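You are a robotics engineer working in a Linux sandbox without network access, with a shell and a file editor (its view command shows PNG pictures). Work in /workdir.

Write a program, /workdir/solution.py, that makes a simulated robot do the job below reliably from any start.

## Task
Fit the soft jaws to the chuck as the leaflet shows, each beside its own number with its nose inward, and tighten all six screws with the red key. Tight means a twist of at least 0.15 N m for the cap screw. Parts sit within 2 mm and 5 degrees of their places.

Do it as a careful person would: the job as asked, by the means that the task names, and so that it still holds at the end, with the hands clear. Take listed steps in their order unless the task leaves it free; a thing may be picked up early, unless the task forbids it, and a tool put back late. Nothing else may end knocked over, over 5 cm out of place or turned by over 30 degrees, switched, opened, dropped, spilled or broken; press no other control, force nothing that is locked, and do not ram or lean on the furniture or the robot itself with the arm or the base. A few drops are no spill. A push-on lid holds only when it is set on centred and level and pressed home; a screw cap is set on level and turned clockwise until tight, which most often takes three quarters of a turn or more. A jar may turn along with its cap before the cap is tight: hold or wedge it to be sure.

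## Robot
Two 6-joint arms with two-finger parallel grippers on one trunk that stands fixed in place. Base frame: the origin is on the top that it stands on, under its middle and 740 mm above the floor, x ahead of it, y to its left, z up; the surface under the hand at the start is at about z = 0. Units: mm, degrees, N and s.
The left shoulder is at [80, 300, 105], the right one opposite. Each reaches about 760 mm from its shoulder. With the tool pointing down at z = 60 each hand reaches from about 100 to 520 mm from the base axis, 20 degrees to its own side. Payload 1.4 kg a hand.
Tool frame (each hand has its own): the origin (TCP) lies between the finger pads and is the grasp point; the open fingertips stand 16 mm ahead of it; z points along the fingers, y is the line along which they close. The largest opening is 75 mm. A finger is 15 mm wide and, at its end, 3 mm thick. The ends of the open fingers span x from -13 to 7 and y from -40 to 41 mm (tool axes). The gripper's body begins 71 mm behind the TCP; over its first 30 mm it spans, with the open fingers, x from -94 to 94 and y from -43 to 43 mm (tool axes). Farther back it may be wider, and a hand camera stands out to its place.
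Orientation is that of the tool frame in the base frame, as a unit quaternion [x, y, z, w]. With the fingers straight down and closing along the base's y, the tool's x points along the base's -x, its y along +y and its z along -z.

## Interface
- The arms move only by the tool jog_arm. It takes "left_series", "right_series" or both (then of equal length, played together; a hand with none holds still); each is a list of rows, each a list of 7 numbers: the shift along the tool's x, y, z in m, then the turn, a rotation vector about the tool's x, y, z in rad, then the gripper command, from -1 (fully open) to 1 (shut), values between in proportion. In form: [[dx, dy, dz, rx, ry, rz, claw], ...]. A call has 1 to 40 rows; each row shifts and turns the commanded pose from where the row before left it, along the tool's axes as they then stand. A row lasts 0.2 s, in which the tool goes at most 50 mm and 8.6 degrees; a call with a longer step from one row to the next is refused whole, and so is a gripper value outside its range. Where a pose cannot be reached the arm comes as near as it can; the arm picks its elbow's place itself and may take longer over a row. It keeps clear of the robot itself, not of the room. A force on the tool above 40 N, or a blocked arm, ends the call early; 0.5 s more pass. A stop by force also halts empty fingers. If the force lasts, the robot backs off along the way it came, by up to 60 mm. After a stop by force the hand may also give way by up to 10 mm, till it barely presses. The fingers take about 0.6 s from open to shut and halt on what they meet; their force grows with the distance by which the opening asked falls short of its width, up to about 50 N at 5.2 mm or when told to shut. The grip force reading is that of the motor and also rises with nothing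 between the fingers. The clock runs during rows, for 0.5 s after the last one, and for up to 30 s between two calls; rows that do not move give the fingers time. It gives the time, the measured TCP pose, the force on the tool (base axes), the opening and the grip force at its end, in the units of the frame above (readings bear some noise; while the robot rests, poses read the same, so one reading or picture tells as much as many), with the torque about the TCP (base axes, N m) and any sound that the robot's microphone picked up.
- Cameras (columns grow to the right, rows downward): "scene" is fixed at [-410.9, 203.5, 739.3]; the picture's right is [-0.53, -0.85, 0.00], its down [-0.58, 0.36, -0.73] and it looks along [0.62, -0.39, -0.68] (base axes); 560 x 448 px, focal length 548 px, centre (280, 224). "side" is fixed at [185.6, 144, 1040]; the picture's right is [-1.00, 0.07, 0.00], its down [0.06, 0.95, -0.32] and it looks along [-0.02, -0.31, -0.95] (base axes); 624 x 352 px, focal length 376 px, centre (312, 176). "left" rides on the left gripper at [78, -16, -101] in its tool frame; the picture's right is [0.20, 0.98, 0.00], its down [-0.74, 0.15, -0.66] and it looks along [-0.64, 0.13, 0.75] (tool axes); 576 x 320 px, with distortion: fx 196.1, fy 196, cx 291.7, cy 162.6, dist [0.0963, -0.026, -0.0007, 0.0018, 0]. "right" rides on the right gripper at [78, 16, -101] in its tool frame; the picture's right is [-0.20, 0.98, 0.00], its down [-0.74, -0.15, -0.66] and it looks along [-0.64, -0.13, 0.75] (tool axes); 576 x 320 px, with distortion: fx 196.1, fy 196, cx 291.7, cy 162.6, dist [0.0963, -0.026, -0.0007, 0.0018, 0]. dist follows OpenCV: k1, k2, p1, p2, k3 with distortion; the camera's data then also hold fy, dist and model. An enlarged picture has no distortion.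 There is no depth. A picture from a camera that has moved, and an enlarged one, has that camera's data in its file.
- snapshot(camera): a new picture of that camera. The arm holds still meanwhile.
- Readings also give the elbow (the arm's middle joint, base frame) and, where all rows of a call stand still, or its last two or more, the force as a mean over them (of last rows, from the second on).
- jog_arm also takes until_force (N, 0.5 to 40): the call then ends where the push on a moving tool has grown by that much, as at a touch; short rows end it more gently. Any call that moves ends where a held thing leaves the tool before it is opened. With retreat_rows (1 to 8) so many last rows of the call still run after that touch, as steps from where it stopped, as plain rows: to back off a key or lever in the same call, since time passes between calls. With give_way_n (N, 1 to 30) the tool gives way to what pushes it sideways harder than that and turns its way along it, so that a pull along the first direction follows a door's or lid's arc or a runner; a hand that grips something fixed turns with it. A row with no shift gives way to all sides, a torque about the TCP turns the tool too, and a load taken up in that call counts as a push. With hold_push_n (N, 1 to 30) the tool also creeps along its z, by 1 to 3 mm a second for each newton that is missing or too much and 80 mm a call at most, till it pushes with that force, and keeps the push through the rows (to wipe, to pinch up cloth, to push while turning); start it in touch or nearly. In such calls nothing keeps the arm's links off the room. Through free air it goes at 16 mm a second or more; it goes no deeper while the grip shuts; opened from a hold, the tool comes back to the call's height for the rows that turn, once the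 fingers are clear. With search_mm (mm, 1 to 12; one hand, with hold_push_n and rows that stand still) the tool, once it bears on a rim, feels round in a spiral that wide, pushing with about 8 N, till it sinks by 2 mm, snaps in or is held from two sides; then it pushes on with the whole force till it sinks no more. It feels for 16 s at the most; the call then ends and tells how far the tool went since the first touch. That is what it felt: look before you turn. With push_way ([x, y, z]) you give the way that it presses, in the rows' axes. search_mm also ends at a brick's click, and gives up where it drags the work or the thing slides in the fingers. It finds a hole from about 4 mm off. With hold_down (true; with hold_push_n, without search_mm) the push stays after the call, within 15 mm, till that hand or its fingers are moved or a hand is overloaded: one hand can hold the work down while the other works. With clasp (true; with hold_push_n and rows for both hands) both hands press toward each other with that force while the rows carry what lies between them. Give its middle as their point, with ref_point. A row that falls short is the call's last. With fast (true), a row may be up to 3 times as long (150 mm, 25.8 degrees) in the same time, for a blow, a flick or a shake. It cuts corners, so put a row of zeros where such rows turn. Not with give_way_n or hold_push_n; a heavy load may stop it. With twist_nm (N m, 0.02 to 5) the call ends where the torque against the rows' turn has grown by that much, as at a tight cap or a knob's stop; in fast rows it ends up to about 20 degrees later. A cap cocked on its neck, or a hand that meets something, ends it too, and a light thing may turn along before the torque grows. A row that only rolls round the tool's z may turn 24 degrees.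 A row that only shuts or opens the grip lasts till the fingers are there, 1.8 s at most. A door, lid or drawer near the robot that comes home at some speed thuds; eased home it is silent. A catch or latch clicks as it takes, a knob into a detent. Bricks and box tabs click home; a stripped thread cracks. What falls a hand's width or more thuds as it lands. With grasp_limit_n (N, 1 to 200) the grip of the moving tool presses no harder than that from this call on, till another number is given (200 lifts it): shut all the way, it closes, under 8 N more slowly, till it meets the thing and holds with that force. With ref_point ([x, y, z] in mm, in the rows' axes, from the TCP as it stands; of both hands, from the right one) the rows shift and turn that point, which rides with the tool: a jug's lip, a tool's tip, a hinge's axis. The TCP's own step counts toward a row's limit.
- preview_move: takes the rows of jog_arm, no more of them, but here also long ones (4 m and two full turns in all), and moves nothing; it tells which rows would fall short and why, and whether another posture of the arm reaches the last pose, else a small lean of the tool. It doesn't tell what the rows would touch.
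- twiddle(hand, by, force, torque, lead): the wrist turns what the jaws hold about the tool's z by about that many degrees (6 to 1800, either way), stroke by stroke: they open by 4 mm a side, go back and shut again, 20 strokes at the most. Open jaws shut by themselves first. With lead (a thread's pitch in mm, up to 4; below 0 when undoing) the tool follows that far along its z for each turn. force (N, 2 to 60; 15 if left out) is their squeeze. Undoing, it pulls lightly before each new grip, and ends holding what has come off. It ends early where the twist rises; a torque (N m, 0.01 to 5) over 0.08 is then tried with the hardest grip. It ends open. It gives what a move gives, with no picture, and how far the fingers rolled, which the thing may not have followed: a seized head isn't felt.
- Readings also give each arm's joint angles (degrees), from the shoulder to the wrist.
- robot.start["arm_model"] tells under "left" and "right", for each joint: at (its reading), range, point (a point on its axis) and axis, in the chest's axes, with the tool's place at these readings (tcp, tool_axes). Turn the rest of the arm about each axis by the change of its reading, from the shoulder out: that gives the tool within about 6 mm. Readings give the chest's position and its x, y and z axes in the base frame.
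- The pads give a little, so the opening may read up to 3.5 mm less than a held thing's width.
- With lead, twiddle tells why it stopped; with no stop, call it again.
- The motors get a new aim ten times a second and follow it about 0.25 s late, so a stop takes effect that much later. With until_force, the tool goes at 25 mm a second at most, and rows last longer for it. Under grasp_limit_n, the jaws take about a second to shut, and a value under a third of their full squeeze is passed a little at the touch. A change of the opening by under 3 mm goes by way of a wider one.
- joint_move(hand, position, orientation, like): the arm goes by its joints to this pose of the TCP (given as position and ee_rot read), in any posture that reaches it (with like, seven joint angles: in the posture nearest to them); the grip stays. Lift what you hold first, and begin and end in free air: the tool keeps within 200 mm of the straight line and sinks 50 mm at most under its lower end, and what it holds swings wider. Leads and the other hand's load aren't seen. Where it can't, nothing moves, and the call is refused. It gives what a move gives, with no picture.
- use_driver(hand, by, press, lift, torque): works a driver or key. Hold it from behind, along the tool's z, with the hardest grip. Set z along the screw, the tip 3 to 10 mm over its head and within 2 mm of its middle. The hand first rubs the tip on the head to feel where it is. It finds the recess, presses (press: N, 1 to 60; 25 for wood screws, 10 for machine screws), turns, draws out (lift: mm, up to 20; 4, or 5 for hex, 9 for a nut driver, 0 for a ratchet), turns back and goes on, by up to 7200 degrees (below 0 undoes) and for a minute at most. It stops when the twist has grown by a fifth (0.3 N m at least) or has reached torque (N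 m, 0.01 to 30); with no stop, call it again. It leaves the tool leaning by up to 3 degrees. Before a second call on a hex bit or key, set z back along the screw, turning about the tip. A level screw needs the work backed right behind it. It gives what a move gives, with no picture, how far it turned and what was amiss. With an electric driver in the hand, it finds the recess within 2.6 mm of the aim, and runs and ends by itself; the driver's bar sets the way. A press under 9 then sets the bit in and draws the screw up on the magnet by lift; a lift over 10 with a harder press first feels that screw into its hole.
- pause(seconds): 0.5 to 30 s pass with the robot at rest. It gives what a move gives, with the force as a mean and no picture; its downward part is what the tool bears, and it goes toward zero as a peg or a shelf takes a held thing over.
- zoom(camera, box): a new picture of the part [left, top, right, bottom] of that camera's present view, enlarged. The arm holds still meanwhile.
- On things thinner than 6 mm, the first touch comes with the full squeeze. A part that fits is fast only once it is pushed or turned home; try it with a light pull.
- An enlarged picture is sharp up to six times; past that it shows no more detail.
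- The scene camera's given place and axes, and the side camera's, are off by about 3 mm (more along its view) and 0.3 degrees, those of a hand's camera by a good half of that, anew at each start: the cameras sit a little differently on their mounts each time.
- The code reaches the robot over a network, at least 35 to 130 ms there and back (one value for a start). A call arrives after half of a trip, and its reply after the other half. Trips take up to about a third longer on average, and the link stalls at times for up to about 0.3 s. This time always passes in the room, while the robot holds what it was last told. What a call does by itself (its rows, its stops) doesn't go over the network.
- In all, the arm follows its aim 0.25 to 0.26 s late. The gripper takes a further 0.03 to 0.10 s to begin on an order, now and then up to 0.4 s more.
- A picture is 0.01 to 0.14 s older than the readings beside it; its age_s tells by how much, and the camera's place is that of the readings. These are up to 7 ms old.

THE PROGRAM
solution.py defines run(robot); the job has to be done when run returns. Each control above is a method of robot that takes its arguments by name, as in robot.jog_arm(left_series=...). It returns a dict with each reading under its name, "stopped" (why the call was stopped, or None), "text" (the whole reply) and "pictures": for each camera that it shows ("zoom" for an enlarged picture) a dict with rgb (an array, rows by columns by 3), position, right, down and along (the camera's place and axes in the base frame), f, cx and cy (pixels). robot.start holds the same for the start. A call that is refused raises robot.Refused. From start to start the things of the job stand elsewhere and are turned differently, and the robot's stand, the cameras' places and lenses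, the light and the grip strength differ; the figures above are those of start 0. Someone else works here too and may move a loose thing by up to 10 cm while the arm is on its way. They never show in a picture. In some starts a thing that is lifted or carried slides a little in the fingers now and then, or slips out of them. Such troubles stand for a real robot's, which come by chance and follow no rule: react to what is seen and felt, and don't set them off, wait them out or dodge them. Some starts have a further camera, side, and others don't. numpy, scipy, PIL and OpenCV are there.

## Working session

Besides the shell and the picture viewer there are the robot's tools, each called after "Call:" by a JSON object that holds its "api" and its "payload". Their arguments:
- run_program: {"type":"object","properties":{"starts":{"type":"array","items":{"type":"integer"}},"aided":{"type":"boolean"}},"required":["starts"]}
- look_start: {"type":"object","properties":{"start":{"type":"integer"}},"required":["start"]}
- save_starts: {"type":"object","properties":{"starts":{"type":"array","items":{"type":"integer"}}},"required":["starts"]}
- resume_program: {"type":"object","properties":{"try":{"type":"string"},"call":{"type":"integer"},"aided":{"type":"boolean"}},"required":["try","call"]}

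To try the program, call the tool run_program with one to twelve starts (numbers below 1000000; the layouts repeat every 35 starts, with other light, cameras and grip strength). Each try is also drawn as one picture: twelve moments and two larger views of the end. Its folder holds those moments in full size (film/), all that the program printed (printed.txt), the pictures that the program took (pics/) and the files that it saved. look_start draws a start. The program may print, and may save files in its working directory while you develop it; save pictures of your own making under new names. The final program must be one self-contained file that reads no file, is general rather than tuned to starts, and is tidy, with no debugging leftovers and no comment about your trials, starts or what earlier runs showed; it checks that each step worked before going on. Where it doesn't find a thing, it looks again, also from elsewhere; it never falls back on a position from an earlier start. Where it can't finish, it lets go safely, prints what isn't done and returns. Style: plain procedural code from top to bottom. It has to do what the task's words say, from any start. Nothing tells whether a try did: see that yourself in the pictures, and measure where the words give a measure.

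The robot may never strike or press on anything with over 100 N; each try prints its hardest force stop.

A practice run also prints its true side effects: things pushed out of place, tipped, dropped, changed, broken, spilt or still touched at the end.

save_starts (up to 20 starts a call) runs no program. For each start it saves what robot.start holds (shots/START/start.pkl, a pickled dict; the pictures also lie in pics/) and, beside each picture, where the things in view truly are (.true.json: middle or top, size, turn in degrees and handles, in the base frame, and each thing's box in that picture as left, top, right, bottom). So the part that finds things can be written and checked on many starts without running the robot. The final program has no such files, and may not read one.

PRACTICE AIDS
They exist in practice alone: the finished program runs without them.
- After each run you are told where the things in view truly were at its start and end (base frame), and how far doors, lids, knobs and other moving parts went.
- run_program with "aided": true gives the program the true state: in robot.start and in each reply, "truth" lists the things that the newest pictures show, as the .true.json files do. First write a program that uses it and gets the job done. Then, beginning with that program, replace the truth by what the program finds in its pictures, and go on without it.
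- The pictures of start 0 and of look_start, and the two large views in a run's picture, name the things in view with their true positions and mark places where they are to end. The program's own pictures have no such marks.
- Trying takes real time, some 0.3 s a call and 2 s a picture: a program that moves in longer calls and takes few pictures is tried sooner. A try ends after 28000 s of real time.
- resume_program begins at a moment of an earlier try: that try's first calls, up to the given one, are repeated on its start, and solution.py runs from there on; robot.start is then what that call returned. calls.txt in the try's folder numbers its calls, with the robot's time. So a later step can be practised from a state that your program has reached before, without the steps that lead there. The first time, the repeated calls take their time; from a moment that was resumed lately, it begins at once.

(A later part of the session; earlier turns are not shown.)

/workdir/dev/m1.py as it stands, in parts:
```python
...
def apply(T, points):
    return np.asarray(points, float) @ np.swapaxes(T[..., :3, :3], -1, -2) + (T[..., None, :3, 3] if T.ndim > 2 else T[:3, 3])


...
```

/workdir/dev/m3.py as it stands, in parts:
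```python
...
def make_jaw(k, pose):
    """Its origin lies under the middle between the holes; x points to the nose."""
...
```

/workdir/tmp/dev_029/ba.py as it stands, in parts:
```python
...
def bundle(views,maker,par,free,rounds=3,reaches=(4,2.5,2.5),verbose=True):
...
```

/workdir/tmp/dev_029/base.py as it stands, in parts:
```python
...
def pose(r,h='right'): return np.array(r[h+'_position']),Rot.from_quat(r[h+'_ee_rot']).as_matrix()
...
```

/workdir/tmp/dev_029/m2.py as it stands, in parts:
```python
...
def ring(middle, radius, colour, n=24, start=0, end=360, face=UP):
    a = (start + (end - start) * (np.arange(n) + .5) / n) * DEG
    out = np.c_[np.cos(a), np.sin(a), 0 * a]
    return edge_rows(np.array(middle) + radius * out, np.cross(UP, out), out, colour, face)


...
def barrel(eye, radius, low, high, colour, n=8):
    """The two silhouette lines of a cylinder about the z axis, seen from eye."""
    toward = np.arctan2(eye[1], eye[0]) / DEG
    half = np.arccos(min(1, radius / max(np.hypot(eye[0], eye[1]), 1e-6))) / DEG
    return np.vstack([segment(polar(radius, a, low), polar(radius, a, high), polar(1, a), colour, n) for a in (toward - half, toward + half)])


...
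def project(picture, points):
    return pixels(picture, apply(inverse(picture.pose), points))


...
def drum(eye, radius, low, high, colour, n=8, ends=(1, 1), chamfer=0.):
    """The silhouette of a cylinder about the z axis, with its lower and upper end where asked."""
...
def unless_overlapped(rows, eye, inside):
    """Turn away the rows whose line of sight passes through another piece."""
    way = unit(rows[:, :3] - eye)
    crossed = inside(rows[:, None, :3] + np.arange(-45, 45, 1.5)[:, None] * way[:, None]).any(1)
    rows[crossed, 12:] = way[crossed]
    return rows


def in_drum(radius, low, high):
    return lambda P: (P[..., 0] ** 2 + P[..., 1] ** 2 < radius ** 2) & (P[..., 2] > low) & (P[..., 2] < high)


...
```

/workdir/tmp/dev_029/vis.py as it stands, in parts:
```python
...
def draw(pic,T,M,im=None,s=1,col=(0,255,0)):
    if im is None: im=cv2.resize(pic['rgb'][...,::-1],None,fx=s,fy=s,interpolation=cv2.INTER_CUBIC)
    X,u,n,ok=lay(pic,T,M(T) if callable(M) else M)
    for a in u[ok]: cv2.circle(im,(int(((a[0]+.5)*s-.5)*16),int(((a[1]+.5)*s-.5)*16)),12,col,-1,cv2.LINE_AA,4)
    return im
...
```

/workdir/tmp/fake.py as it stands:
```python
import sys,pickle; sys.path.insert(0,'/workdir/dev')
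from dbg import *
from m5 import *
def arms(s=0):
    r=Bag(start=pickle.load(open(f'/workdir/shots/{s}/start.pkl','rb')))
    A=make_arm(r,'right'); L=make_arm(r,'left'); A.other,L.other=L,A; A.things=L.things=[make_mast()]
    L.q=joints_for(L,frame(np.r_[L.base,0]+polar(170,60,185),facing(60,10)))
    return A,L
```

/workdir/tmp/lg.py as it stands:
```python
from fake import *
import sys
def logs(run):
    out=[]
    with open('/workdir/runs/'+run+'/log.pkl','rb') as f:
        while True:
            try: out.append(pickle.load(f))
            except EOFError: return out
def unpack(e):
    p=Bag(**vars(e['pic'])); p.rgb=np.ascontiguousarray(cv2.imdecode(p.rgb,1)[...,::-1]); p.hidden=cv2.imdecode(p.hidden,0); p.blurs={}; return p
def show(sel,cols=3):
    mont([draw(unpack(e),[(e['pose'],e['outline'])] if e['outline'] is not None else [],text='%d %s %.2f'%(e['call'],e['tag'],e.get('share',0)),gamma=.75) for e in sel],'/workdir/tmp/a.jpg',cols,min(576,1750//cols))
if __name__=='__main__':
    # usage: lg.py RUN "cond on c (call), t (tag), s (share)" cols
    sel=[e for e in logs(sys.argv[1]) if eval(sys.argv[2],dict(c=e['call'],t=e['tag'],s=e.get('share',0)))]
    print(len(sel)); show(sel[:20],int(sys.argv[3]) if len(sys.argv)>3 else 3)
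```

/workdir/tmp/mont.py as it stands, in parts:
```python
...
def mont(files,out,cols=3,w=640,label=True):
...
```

View /workdir/tmp/a.jpg

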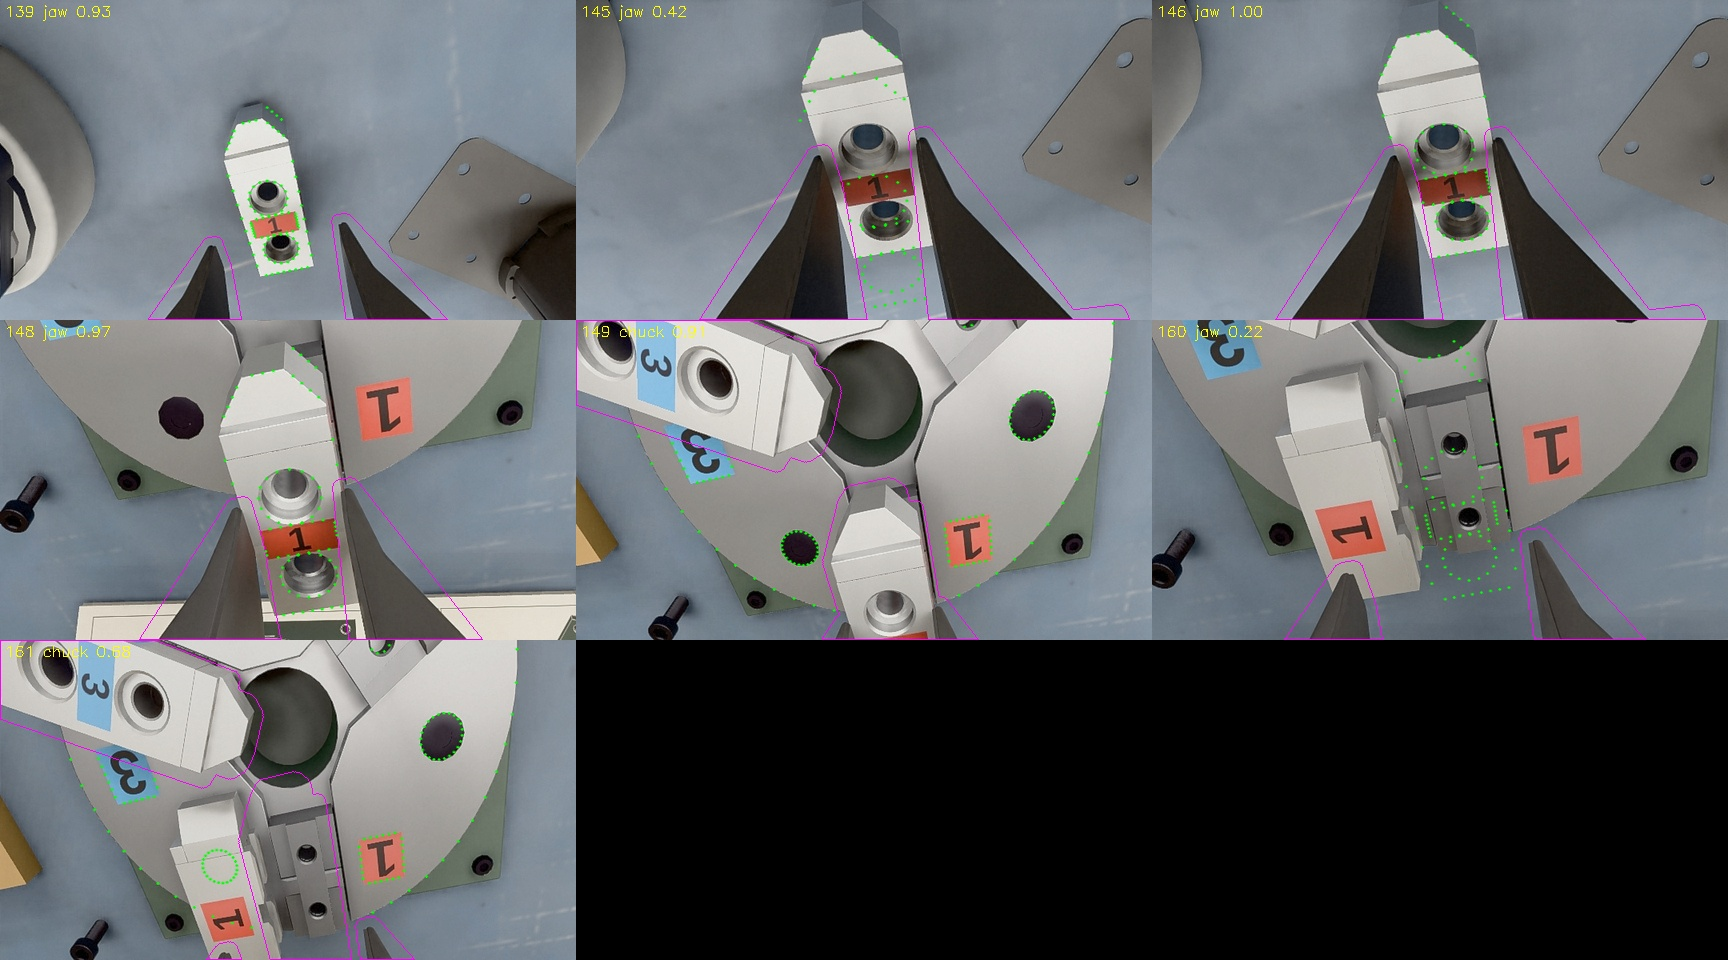

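```bash
cd /workdir; awk '/^#137/,/^#148/' runs/031_start35/trace.txt | grep -v "^left\|^chest\|^$\|moment\|ee_rot\|^time\|grip_force" | cut -c1-240
```

```text
#137 jog_arm {'right_series': 20}
right_position: [6.2, -104.5, 80.8]
right_ft_force: [-0.4, 0.5, 0.8]
right_finger_gap: 41.8
right_joint angles: [118.1, -21.7, 0.0, 132.5, 65.0, 90.4, -99.7]
right_elbow: [97.1, -368.0, 349.8]
right joints allow a turn about the tool's z of: [40.0, -10.0]
#138 jog_arm {'right_series': 2}
right_position: [5.4, -105.2, 80.8]
right_ft_force: [0.5, 0.1, -0.7]
right_mean force: [-0.14, 0.41, 0.03]
right_finger_gap: 45.8
right_joint angles: [118.4, -21.7, 0.0, 132.4, 65.1, 90.4, -99.7]
right_elbow: [97.1, -368.0, 349.8]
right joints allow a turn about the tool's z of: [40.0, -10.0]
#139 zoom {'camera': 'right', 'box': [143, 8, 452, 179]}
#140 jog_arm {'right_series': 3}
right_position: [1.1, -104.4, 61.1]
right_ft_force: [-0.2, 1.0, 1.2]
right_finger_gap: 45.8
right_joint angles: [119.1, -20.6, 0.0, 136.3, 60.0, 90.1, -99.9]
right_elbow: [95.0, -364.1, 351.9]
right joints allow a turn about the tool's z of: [40.0, -10.0]
#141 jog_arm {'right_series': 4}
right_position: [2.5, -103.9, 42.4]
right_ft_force: [-1.1, -0.4, 2.0]
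right_finger_gap: 45.8
right_joint angles: [118.7, -19.5, 0.0, 140.0, 55.1, 90.1, -100.2]
right_elbow: [92.9, -360.1, 353.9]
right joints allow a turn about the tool's z of: [40.0, -10.0]
#142 jog_arm {'right_series': 3}
right_position: [1.5, -103.8, 33.5]
right_ft_force: [-1.2, 0.7, 0.4]
right_finger_gap: 45.8
right_joint angles: [118.9, -18.5, 0.0, 141.5, 52.7, 90.2, -99.9]
right_elbow: [90.9, -356.0, 354.9]
right joints allow a turn about the tool's z of: [40.0, -10.0]
#143 jog_arm {'right_series': 2}
right_position: [2.6, -103.8, 33.0]
right_ft_force: [-0.8, 0.1, 2.6]
right_mean force: [-0.44, -0.51, 1.85]
right_finger_gap: 25.9
right_joint angles: [118.7, -18.6, 0.0, 141.7, 52.6, 90.2, -100.0]
right_elbow: [90.9, -356.0, 354.9]
right joints allow a turn about the tool's z of: [40.0, -10.0]
#144 jog_arm {'right_series': 6}
right_position: [3.8, -105.4, 78.7]
right_ft_force: [-1.0, 0.3, -2.2]
right_finger_gap: 25.7
right_joint angles: [118.4, -21.5, 0.0, 132.7, 64.8, 90.0, -100.4]
right_elbow: [96.2, -367.0, 350.9]
right joints allow a turn about the tool's z of: [40.0, -10.0]
#145 zoom {'camera': 'right', 'box': [176, 77, 400, 202]}
#146 zoom {'camera': 'right', 'box': [176, 77, 400, 202]}
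#147 jog_arm {'right_series': 24}
right_position: [311.5, -95.4, 132.4]
right_ft_force: [-0.1, -0.7, -1.2]
right_finger_gap: 25.4
right_joint angles: [40.0, 17.1, 0.0, 82.6, 75.9, 89.5, -8.1]
right_elbow: [134.9, -237.0, 357.0]
right joints allow a turn about the tool's z of: [130.0, -110.0]
#148 zoom {'camera': 'right', 'box': [184, 69, 394, 186]}
```

```bash
cd /workdir; cat > solution.py <<'E'
def run(robot):
    print(robot.start['text']); print(robot.start['stopped'])
E
sed -n '88,100p' runs/030_start35/printed.txt | cut -c1-200
```

```text
CHECKPOINT s1 call 136
jaw merits [0, 1] [ 1.69 -9.  ] [1.69 1.43]
jaw hover 0.93 88 [-0.97  2.58  3.11  1.9   0.32  0.42]
grasp jaw 25.9 50.0
in hand 0.44 27 [-0.69 -1.76  1.51 -0.28 -0.38  0.97] [0.7  0.65 0.43 1.08 0.74 0.82] gap 25.4
in hand 0.97 72 [  0.19   0.5  -19.59   0.71   0.37  -0.27] [0.37 0.31 0.31 0.62 0.4  0.22] gap 25.4
in hand 0.95 74 [-0.02  0.02 -0.01 -0.02  0.01 -0.08] [0.34 0.28 0.29 0.56 0.37 0.21] gap 25.4
chuck 0.0 0 [ 0.  0.  0.  0.  0. -0.]
   down [ 182.29 -182.57  -13.79   -0.89    1.31  143.41]
   rubbed [ 182.98 -182.54  -11.32   -0.96    1.5   143.29]
STOP stopped in row 5 (right hand): the held thing left the tool; the commanded pose is now the measured one 0.0
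TROUBLE the jaw slipped from the fingers
== step 2 at 181 s cpu 22
```

Call:
{"api": "resume_program", "payload": {"try": "030_start35", "call": 147}}

```text
start 35: the program ran to its end; ended at 181 s after 0 calls; force stops 0; side effects: ch jaw is still touched; picture: runs/032_start35/film.png
truly, at the start (base frame, mm): soft jaw middle [39.0, -126.0, 15.0], turned -144.0 degrees; soft jaw middle [42.0, 139.0, 15.0], turned -179.0 degrees; soft jaw middle [192.0, 49.0, 15.0], turned -83.0 degrees; cap screw middle [251.0, -306.0, 18.0], turned 11.0 degrees; cap screw middle [414.0, -322.0, 24.0], turned 45.0 degrees; cap screw middle [418.0, -374.0, 18.0], turned 105.0 degrees; cap screw middle [435.0, -181.0, 18.0], turned -167.0 degrees; cap screw middle [497.0, -248.0, 18.0], turned 69.0 degrees; cap screw middle [548.0, -228.0, 18.0], turned 71.0 degrees; chuck leaflet middle [458.0, 91.0, 133.0], turned -54.0 degrees; g clamp middle [163.0, 488.0, 13.0], turned -60.0 degrees
truly, at the end (base frame, mm): soft jaw middle [70.0, -105.0, 80.0], turned -170.0 degrees; soft jaw middle [42.0, 139.0, 15.0], turned -179.0 degrees; soft jaw middle [291.0, -190.0, 77.0], turned -75.0 degrees; cap screw middle [414.0, -322.0, 24.0], turned 45.0 degrees; cap screw middle [418.0, -374.0, 18.0], turned 105.0 degrees; cap screw middle [435.0, -181.0, 18.0], turned -167.0 degrees; cap screw middle [497.0, -248.0, 18.0], turned 69.0 degrees; cap screw middle [548.0, -228.0, 18.0], turned 71.0 degrees; g clamp middle [163.0, 488.0, 13.0], turned -60.0 degrees; chuck leaflet middle [458.0, 91.0, 133.0], turned -54.0 degrees
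time: 180.9
left_position: [120.0, 464.9, 193.9]
left_ee_rot: [-0.571, 0.818, 0.043, 0.062]
left_ft_force: [0.9, -0.1, -0.3]
left_moment: [-0.03, 0.01, 0.0]
left_finger_gap: 74.9
left_grip_force: 0.1
left_joint angles: [-70.0, -16.7, 0.0, 102.0, 86.2, 90.0, -0.1]
left_elbow: [41.1, 247.0, 358.1]
right_position: [39.4, -80.4, 96.4]
right_ee_rot: [0.994, 0.105, -0.008, -0.038]
right_ft_force: [-0.3, -0.3, -1.8]
right_moment: [0.0, 0.02, 0.01]
right_finger_gap: 25.9
right_grip_force: 50.4
right_joint angles: [106.8, -15.3, 0.0, 124.4, 66.5, 90.0, -85.3]
right_elbow: [73.9, -347.9, 360.1]
right hand out of reach, approached as far as the arm can: row 5 (row 5: the arm would meet the robot's body; short by 9.0 mm and 5.0 degrees)
right joints allow a turn about the tool's z of: [0.0, -30.0]
chest position: [-0.1, -0.1, 105.2]
chest axes: [[1.0, 0.0, 0.0], [0.0, 1.0, 0.0], [0.0, 0.0, 1.0]]
None
```

```bash
cd /workdir; grep "^pick\|in hand\|^jaw [0-9]\|feel\|deeper\|release\|TROU\|at grasp" runs/030_start36/printed.txt | awk '/^pick/{p=1} p' | cut -c1-110 | head -40;  python tmp/lg.py 030_start36 "c>372" 3
```

```text
pick 1.99 [ 524.4 -287.2    5. ] [ 1.75 34.71 76.6  50.26  0.64  0.04] angle 20 30
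at grasp [ 1.02  0.58  0.61  0.1   0.28 -0.08]
in hand 0.82 27 [ 1.29 -0.13  0.03 -0.78  1.06 -0.  ] [0.69 0.11 0.64 0.49 2.46 1.  ] gap 11.9
in hand 0.94 32 [ 1.45 -0.2  -1.26 -0.53 -3.56 -0.  ] [0.52 0.09 0.6  0.33 0.9  1.  ] gap 11.9
jaw 2.0 0.96 101 [ 0.34 -1.78  0.06 -0.8  -0.5   0.19]
   feel 0 [-0.16 -0.55  0.58]
   feel 1 [-0.11 -0.66  0.71]
   feel 2 [ 0.19 -0.96  0.93]
   feel 3 [-0.59  0.44  0.86]
   feel 4 [-0.31  0.24  0.86]
   feel 5 [-0.04 -0.18  0.74]
   feel 6 [ 0.82 -1.56  0.5 ]
TROUBLE a screw doesn't find its hole
in hand 0.91 30 [ 0.3   0.24 -0.16  0.4  -0.23 -0.  ] [0.53 0.09 0.6  0.34 0.88 1.  ] gap 11.7
jaw 2.0 0.96 105 [ 0.74 -0.55  0.05 -0.63 -0.65  0.15]
   feel 0 [-1.11 -0.47  0.47]
   feel 1 [-0.51 -0.93  0.58]
   feel 2 [-0.35 -0.62  0.63]
   feel 3 [-1.09  0.26  0.71]
   feel 4 [-0.58  0.26  0.67]
   feel 5 [-0.38 -0.06  0.41]
   feel 6 [ 0.73 -0.98  0.74]
TROUBLE a screw doesn't find its hole
in hand 1.0 33 [-0.02  0.19 -0.19  0.45  0.67 -0.  ] [0.53 0.09 0.6  0.34 0.91 1.  ] gap 11.7
jaw 2.0 0.97 105 [ 0.73 -1.17  0.15 -0.72 -0.71  0.16]
   feel 0 [-1.18  0.15  0.08]
   feel 1 [-0.66 -0.56  0.48]
   feel 2 [-0.75 -0.48  0.55]
   feel 3 [-1.24  0.79  0.5 ]
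   feel 4 [-1.12  0.81  0.49]
   feel 5 [-0.76  0.19  0.32]
   feel 6 [-0.15 -0.44  0.17]
TROUBLE a screw doesn't find its hole
in hand 0.94 31 [ 0.01  0.06 -0.12  0.2   0.39  0.  ] [0.53 0.09 0.59 0.34 0.92 1.  ] gap 11.7
jaw 2.0 0.96 101 [ 0.89 -0.11 -0.21 -0.69 -0.62 -0.07]
   feel 0 [ 1.23  0.32 -4.85]
   deeper [  1.24   0.36 -12.59]
   release [  2.52   1.25 -22.23]
pick 1.97 [ 431.59 -243.75   -1.38] [  9.53  15.7  105.77  40.51   5.68  14.49] angle 20 30
at grasp [-0.38  0.1  -0.36 -0.1  -0.01  0.24]
5
```

View /workdir/tmp/a.jpg

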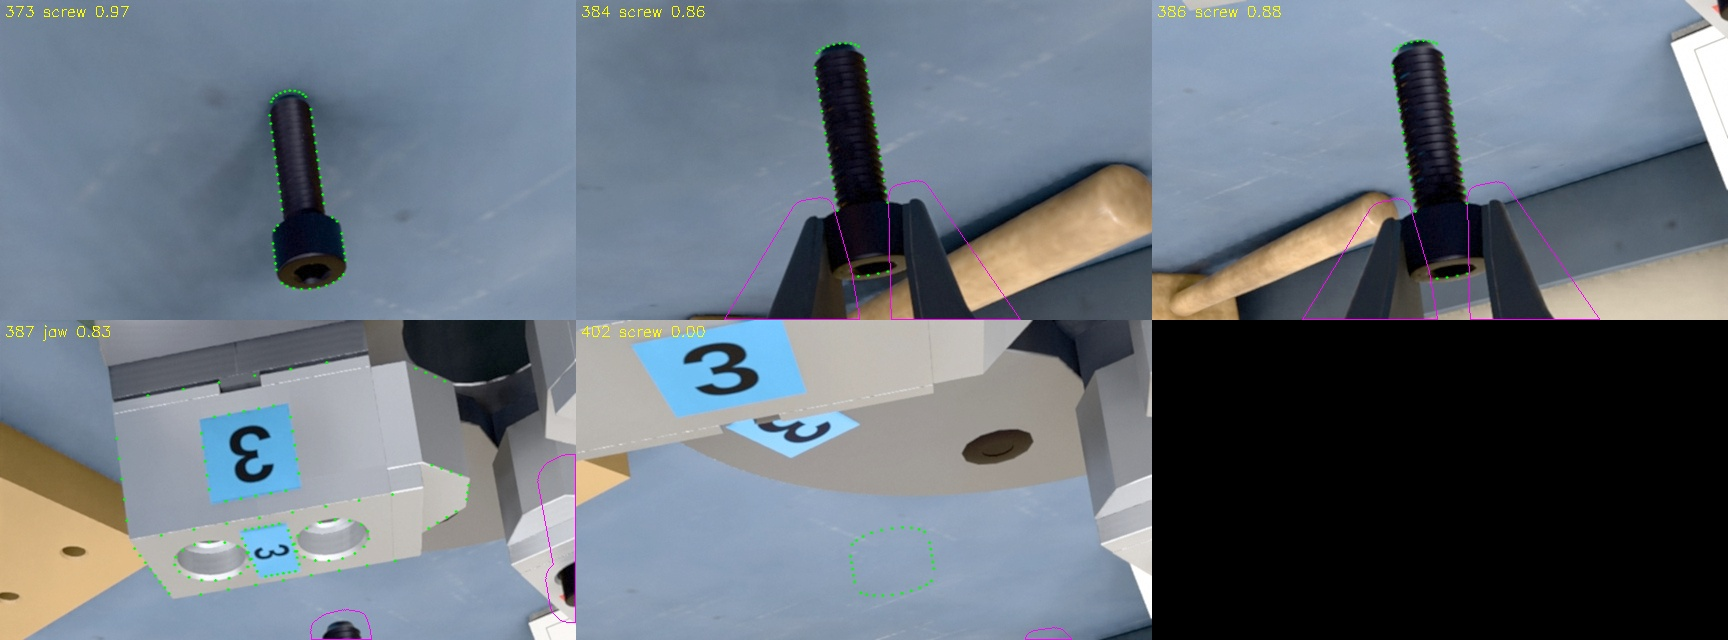

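```bash
cd /workdir; cat > tmp/t4.py <<'E'
from lg import *
from m9 import *
V=[];Hd=[];J=[]
for r in ('030_start36','030_start62','030_start35'):
    for e in logs(r):
        if e['tag']=='screw' and e['share']>.8:
            p=unpack(e); d=np.linalg.norm(e['pose'][:3,3]-p.pose[:3,3])
            if e['pose'][2,3]<3 and e['pose'][2,2]>.99 and d<260 and len(V)<14: V.append([[p],e['pose'].copy()])
            elif e['pose'][2,3]>30 and len(Hd)<12: Hd.append([[p],e['pose'].copy()])
        if e['tag']=='jaw' and e['share']>.85 and abs(e['pose'][2,3]-62)<3 and len(J)<14: J.append([[unpack(e)],e['pose'].copy()])
print(len(V),len(Hd),len(J))
def so(rs,rh,rt,lt,zs,top,eye):
    shank=np.vstack([barrel(eye,rs,3,zs,DARK,14),drum(eye,rt,lt,1,DARK,1,(1,0))[2:]])
    head=drum(eye,rh,zs,top,DARK,5,(1,1),.15)
    return np.vstack([unless_overlapped(shank,eye,in_drum(7,26.5,35)),unless_overlapped(head,eye,in_drum(4.5,0,26))])
mk=lambda **k: (lambda eye: so(eye=eye,**k))
p=bundle(V,mk,dict(rs=3.95,rh=6.5,rt=3.3,lt=0,zs=27,top=35),['rs','rh','rt','zs'],spread=(10,10,20,1,1,1))
print([round(v[1][2,3],1) for v in V])
def jo(d,r):
    o=make_jaw(0,np.eye(4)).outline.copy(); o[:,9:12]=0
    def f(eye):
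        rows=[o]
        for x in (-13,13):
            t=np.arctan2(eye[1],eye[0]-x)/DEG+180
            rows.append(ring((x,0,30-d),r,ANY,8,t-25,t+25))
        return np.vstack(rows)
    return f
for d in (6.5,8,9): bundle([[v[0],v[1].copy()] for v in J],jo,dict(d=d,r=7),['d'],reaches=(3,2.5,2.5))
ims=[]
for v in Hd[:6]:
    pic=v[0][0]; u=project(pic,apply(v[1],(0,0,3))).astype(int); im=draw(pic,[],gamma=.55,hid=False); x=max(u[0]-60,0); y=max(u[1]-45,0); ims.append(im[y:y+90,x:x+120])
for v in J[-6:]:
    pic=v[0][0]; u=project(pic,apply(v[1],(0,0,28))).astype(int); im=draw(pic,[(v[1],jo(8,7))],hid=False); x=max(u[0]-120,0); y=max(u[1]-90,0); ims.append(im[y:y+180,x:x+240])
mont(ims,'tmp/a.jpg',4,400)
E
python tmp/t4.py
```

```text
13 12 14
share [0.98 0.96 0.93 0.95 0.97 0.98 0.96 0.98 0.93 0.96 0.94 0.96 0.96] {'rs': 3.96, 'rh': 6.41, 'rt': 3.58, 'zs': 26.88}
sd [0.03 0.05 0.12 0.12]
[np.float64(-1.2), np.float64(-1.3), np.float64(-1.2), np.float64(-1.4), np.float64(-1.6), np.float64(-1.2), np.float64(-1.1), np.float64(-1.2), np.float64(-1.4), np.float64(-1.1), np.float64(-1.2), np.float64(-1.0), np.float64(-1.3)]
share [0.9  0.96 0.86 0.99 0.97 0.98 0.97 0.95 0.9  0.88 0.94 0.97 0.87 0.93] {'d': 5.53}
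sd [0.04]
share [0.86 0.9  0.82 0.93 0.91 0.93 0.93 0.95 0.92 0.88 0.86 0.91 0.8  0.95] {'d': 8.42}
sd [0.04]
share [0.86 0.88 0.81 0.9  0.9  0.92 0.89 0.93 0.82 0.85 0.86 0.91 0.81 0.89] {'d': 9.19}
sd [0.06]
```

View /workdir/tmp/a.jpg

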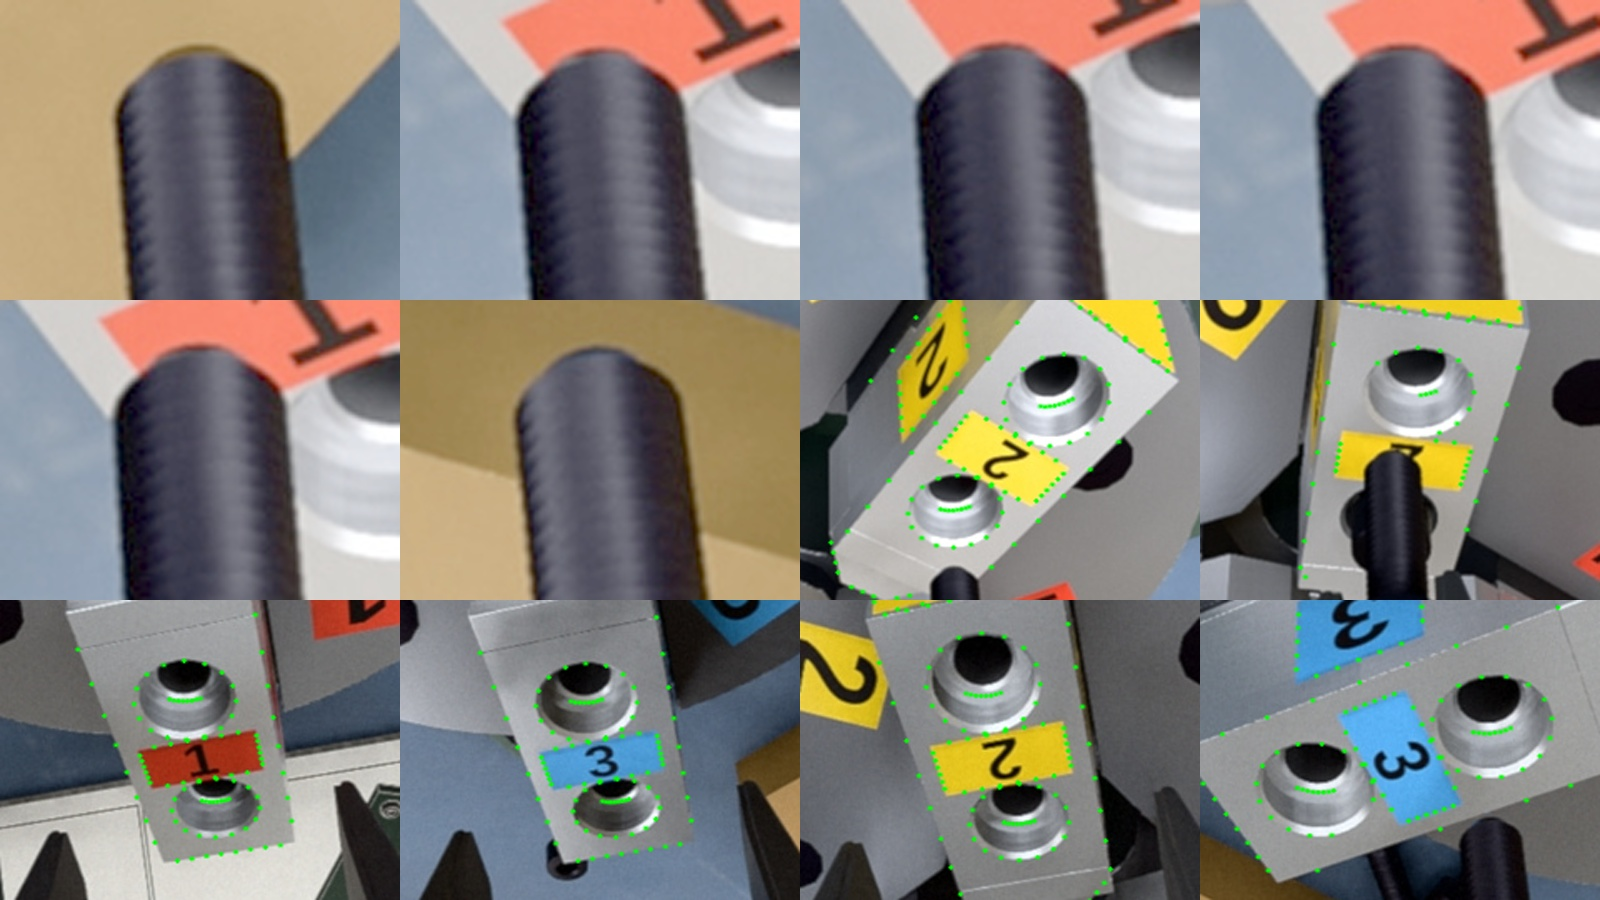

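```bash
cd /workdir; wc -l dev/*.py; cat dev/m1.py
```

```text
    25 dev/ba.py
    58 dev/base.py
    37 dev/dbg.py
    21 dev/drive.py
    38 dev/kin.py
   272 dev/m1.py
    61 dev/m10.py
   239 dev/m2.py
   159 dev/m3.py
   211 dev/m4.py
   344 dev/m5.py
    96 dev/m6.py
   168 dev/m7.py
   164 dev/m8.py
   154 dev/m9.py
    39 dev/rec.py
   101 dev/vis.py
  2187 total
import cv2
import numpy as np
from functools import partial
from types import SimpleNamespace as Bag
from scipy.optimize import least_squares
from scipy.spatial.transform import Rotation

# ---------------------------------------------------------------- geometry

DEG = np.pi / 180
UP = np.array([0., 0., 1.])
DOWNWARD = np.diag([-1., 1., -1.])
dbg = print  # DBG
D6 = np.array([1, 1, 1, DEG, DEG, DEG])  # DBG


def turn(vector):
    return cv2.Rodrigues(np.asarray(vector, float))[0]


def turn_of(R):
    return Rotation.from_matrix(R).as_rotvec()


def spin(axis, angle):
    """Rotation matrices about a coordinate axis (0, 1, 2), for any array of angles in radians."""
    angle = np.asarray(angle, float)
    i, j = (axis + 1) % 3, (axis + 2) % 3
    R = np.zeros(angle.shape + (3, 3))
    R[..., axis, axis] = 1
    R[..., i, i] = R[..., j, j] = np.cos(angle)
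    R[..., j, i] = np.sin(angle)
    R[..., i, j] = -R[..., j, i]
    return R


def frame(p=(0, 0, 0), R=np.eye(3)):
    p, R = np.asarray(p, float), np.asarray(R, float)
    T = np.zeros(np.broadcast_shapes(p.shape[:-1], R.shape[:-2]) + (4, 4))
    T[..., :3, :3], T[..., :3, 3], T[..., 3, 3] = R, p, 1
    return T


def inverse(T):
    return np.linalg.inv(T)


def apply(T, points):
    return np.asarray(points, float) @ np.swapaxes(T[..., :3, :3], -1, -2) + (T[..., None, :3, 3] if T.ndim > 2 else T[:3, 3])


def nudge(v):
    return frame(v[:3], turn(v[3:]))


def between(A, B):
    D = inverse(A) @ B
    return np.r_[D[:3, 3], turn_of(D[:3, :3])]


def shifted(T, by):
    return frame(by) @ T


def flat(x, y, z, yaw):
    return frame((x, y, z), spin(2, yaw * DEG))


def yaw_of(T):
    return np.arctan2(T[1, 0], T[0, 0]) / DEG


def wrap(angle, period=360):
    return (angle + period / 2) % period - period / 2


def unit(v):
    return v / (np.linalg.norm(v, axis=-1, keepdims=True) + 1e-12)


def polar(radius, angle, z=0.):
    return np.stack(np.broadcast_arrays(radius * np.cos(angle * DEG), radius * np.sin(angle * DEG), z), -1)


def facing(yaw, tilt, lean=0.):
    """Tool axes: fingers down, tilted toward the heading (camera below them) and leant sideways."""
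    return spin(2, np.asarray(yaw) * DEG) @ spin(1, -np.asarray(tilt) * DEG) @ DOWNWARD @ spin(0, np.asarray(lean) * DEG)


def grid(*axes):
    return [a.ravel().astype(float) for a in np.meshgrid(*axes, indexing="ij")]


# ---------------------------------------------------------------- the arm

LOW = np.array([-140, -86, 24, -86, -80, -116]) * DEG
HIGH = np.array([140, 110, 170, 86.5, 80, 116]) * DEG
SLACK = np.array([.2, .27, .33, .3, .3, .25]) * DEG
GIVE = np.array([1, 1, 1, 7., 7, 7])


class Trouble(Exception):
    """A step that can't be done as it was begun."""


def read_pose(reading, hand):
    return frame(reading[hand + "_position"], Rotation.from_quat(reading[hand + "_ee_rot"]).as_matrix())


def make_arm(robot, hand):
    """Link lengths and camera mount from the robot's own description."""
    start = robot.start
    model, picture = start["arm_model"][hand], start["pictures"][hand]
    chest = np.array(start["chest position"], float)
    point, axis = np.array(model["point"], float), unit(np.array(model["axis"], float))
    axes = Rotation.from_matrix(np.array(model["tool_axes"]).T).as_matrix()
    wrist = point[5] + axis[5] * ((point[6] - point[5]) @ axis[5])
    upper, fore = point[3] - point[1], point[4] - point[3]
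    arm = Bag(robot=robot, hand=hand, base=point[0, :2], height=point[1, 2] + chest[2],
              offset=np.linalg.norm((point[1] - point[0])[:2]), upper=np.linalg.norm(upper), fore=np.linalg.norm(fore),
              crook=model["at"][3] * DEG - np.arctan2(np.cross(upper, fore) @ axis[3], upper @ fore),
              neck=np.linalg.norm(wrist - point[4]), tcp=axes.T @ (np.array(model["tcp"]) - wrist))
    tool = frame(start[hand + "_position"], axes)
    arm.lens = {k: picture[k] for k in ("f", "cx", "cy", "dist")}
    arm.size = picture["rgb"].shape[1::-1]
    arm.stated_mount = arm.mount = inverse(tool) @ camera_pose(picture)
    arm.bias, arm.sag, arm.lift = np.zeros(6), np.zeros(6), 0.
    arm.claw, arm.held, arm.samples, arm.floor = -1., None, [], 105.
    arm.dice = np.random.default_rng(0)
    take_reading(arm, start)
    arm.aim, arm.way = arm.q.copy(), np.zeros(6)
    return arm


def forward(arm, q, links=False):
    q = np.asarray(q, float)
    yaw = spin(2, q[..., 0])

    def link(pitch, length):
        return length * (yaw @ spin(1, pitch))[..., 2]
    pitch = q[..., 1] + q[..., 2] + q[..., 3] - np.pi
    shoulder = np.r_[arm.base, arm.height] + arm.offset * yaw[..., 0]
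    elbow = shoulder + link(q[..., 1], arm.upper)
    hinge = elbow + link(q[..., 1] + q[..., 2] - arm.crook, arm.fore)
    wrist = hinge - link(pitch, arm.neck)
    neck = yaw @ spin(1, pitch) @ DOWNWARD
    R = neck @ spin(0, q[..., 4]) @ spin(2, q[..., 5])
    T = frame(wrist + R @ arm.tcp, R)
    return (T, shoulder, elbow, hinge, wrist, neck) if links else T


def backward(arm, T):
    R = T[..., :3, :3]
    wrist = T[..., :3, 3] - R @ arm.tcp
    dx, dy = wrist[..., 0] - arm.base[0], wrist[..., 1] - arm.base[1]
    yaw = np.arctan2(dy, dx)
    M = spin(2, -yaw) @ R
    pitch = np.arctan2(-M[..., 0, 2], -M[..., 2, 2])
    r = np.hypot(dx, dy) - arm.offset + arm.neck * np.sin(pitch)
    z = wrist[..., 2] - arm.height + arm.neck * np.cos(pitch)
    bend = np.arccos(np.clip((r * r + z * z - arm.upper ** 2 - arm.fore ** 2) / (2 * arm.upper * arm.fore), -1, 1))
    shoulder = np.arctan2(r, z) - np.arctan2(arm.fore * np.sin(bend), arm.upper + arm.fore * np.cos(bend))
    elbow = bend + arm.crook
    return np.stack([yaw, shoulder, elbow, wrap(pitch + np.pi - shoulder - elbow, 2 * np.pi),
                     np.arcsin(np.clip(-M[..., 1, 2], -1, 1)), np.arctan2(M[..., 1, 0], M[..., 1, 1])], -1)


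def droop(arm, q):
    """Lever of the hand's weight about each joint, in units of 100 mm."""
    T, shoulder, elbow, hinge, wrist, neck = forward(arm, q, True)
    weight = wrist + 90 * T[..., :3, 2]

    def lever(point, axis):
        return -(np.cross(axis, weight - point))[..., 2] / 100
    zero = np.zeros(np.shape(q)[:-1])
    side = neck[..., 1]
    return np.stack([zero, lever(shoulder, side), lever(elbow, side), lever(hinge, side), lever(wrist, neck[..., 0]), zero], -1)


def true_pose(arm, q=None):
    q = arm.q if q is None else q
    return shifted(forward(arm, q + arm.bias + arm.sag * droop(arm, q)), arm.lift * UP)


def joints_for(arm, T):
    """The joint readings at which the tool truly stands at T."""
    q = backward(arm, shifted(T, -arm.lift * UP))
    return q - arm.bias - arm.sag * droop(arm, q)


def room(q):
    """Degrees left to the nearest joint limit."""
    return np.minimum(q - LOW, HIGH - q).min(-1) / DEG


def take_reading(arm, reading):
    arm.reading = reading
    arm.q = backward(arm, read_pose(reading, arm.hand))
    arm.gap = reading[arm.hand + "_finger_gap"]


def lose(arm, thing, why):
    """Forget a thing that isn't where it was, but remember where to begin looking for it."""
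    arm.things[:] = [t for t in arm.things if t is not thing]
    arm.hints[thing.kind] = thing.pose[:3, 3]
    raise Trouble("the %s %s" % (thing.kind, why))


def play(arm, aims, **options):
    """Send joint aims as rows of jog_arm. Returns why it stopped, or None."""
    path = [arm.aim]
    for q in aims:
        n = 1
        while True:
            part = path[-1] + (q - path[-1]) * np.arange(n + 1)[:, None] / n
            T = forward(arm, part)
            D = inverse(T[:-1]) @ T[1:]
            if np.linalg.norm(D[:, :3, 3], axis=1).max() < 45 and np.linalg.norm(turn_of(D[:, :3, :3]), axis=1).max() < 8.3 * DEG:
                break
            n += 1
        path += list(part[1:])
    path = np.array(path)
    T = forward(arm, path)
    D = inverse(T[:-1]) @ T[1:]
    rows = np.c_[D[:, :3, 3] / 1000, turn_of(D[:, :3, :3]), np.full(len(D), arm.claw)].tolist()
    for k in range(0, len(rows), 40):
        reading = arm.robot.jog_arm(**{arm.hand + "_series": rows[k:k + 40]}, **options)
        take_reading(arm, reading)
        dropped = arm.held and arm.gap < arm.held.width - 3.5
        if reading["stopped"] or dropped:
            dbg("STOP", reading["stopped"], arm.gap)
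            arm.aim, arm.way = arm.q.copy(), np.zeros(6)
        if dropped:
            thing, arm.held = arm.held, None
            thing.pose = true_pose(arm) @ arm.grip
            lose(arm, thing, "slipped from the fingers")
        if reading["stopped"]:
            return reading["stopped"]
    for step in np.diff(path, axis=0):
        arm.way = np.clip(arm.way + step / SLACK, -1, 1)
    arm.aim = path[-1]
    return None


def camera_pose(picture):
    axes = np.c_[picture["right"], picture["down"], picture["along"]]
    return frame(picture["position"], Rotation.from_matrix(axes).as_matrix())


def lens_pixels(arm, X):
    """Pixels, in the hand camera's plain picture, of points given in its own frame."""
    x = X[..., :2] / np.maximum(X[..., 2:], 1)
    r2 = np.minimum((x * x).sum(-1, keepdims=True), 3.5)
    k = arm.lens["dist"]
    return arm.lens["f"] * x * (1 + k[0] * r2 + k[1] * r2 * r2) + [arm.lens["cx"], arm.lens["cy"]]


def zoom_box(size, pixels, pad):
    size = np.array(size, float)
    low, high = np.clip(pixels.min(0) - pad, 0, size), np.clip(pixels.max(0) + pad, 0, size)
    half = size / 2 * np.clip(((high - low) / size).max(), 1 / 6, 1)
    middle = np.clip((low + high) / 2, half, size - half)
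    return [int(round(v)) for v in np.r_[middle - half, middle + half]]


def look(arm, points=None, pad=8, box=None):
    """An enlarged picture of the hand camera that holds these points of the room."""
    pose = true_pose(arm) @ arm.mount
    if box is None:
        box = zoom_box(arm.size, lens_pixels(arm, apply(inverse(pose), points)), pad)
    picture = arm.robot.zoom(camera=arm.hand, box=box)["pictures"]["zoom"]
    return Bag(rgb=picture["rgb"], f=picture["f"], cx=picture["cx"], cy=picture["cy"], pose=pose, q=arm.q.copy(), gap=arm.gap)
```

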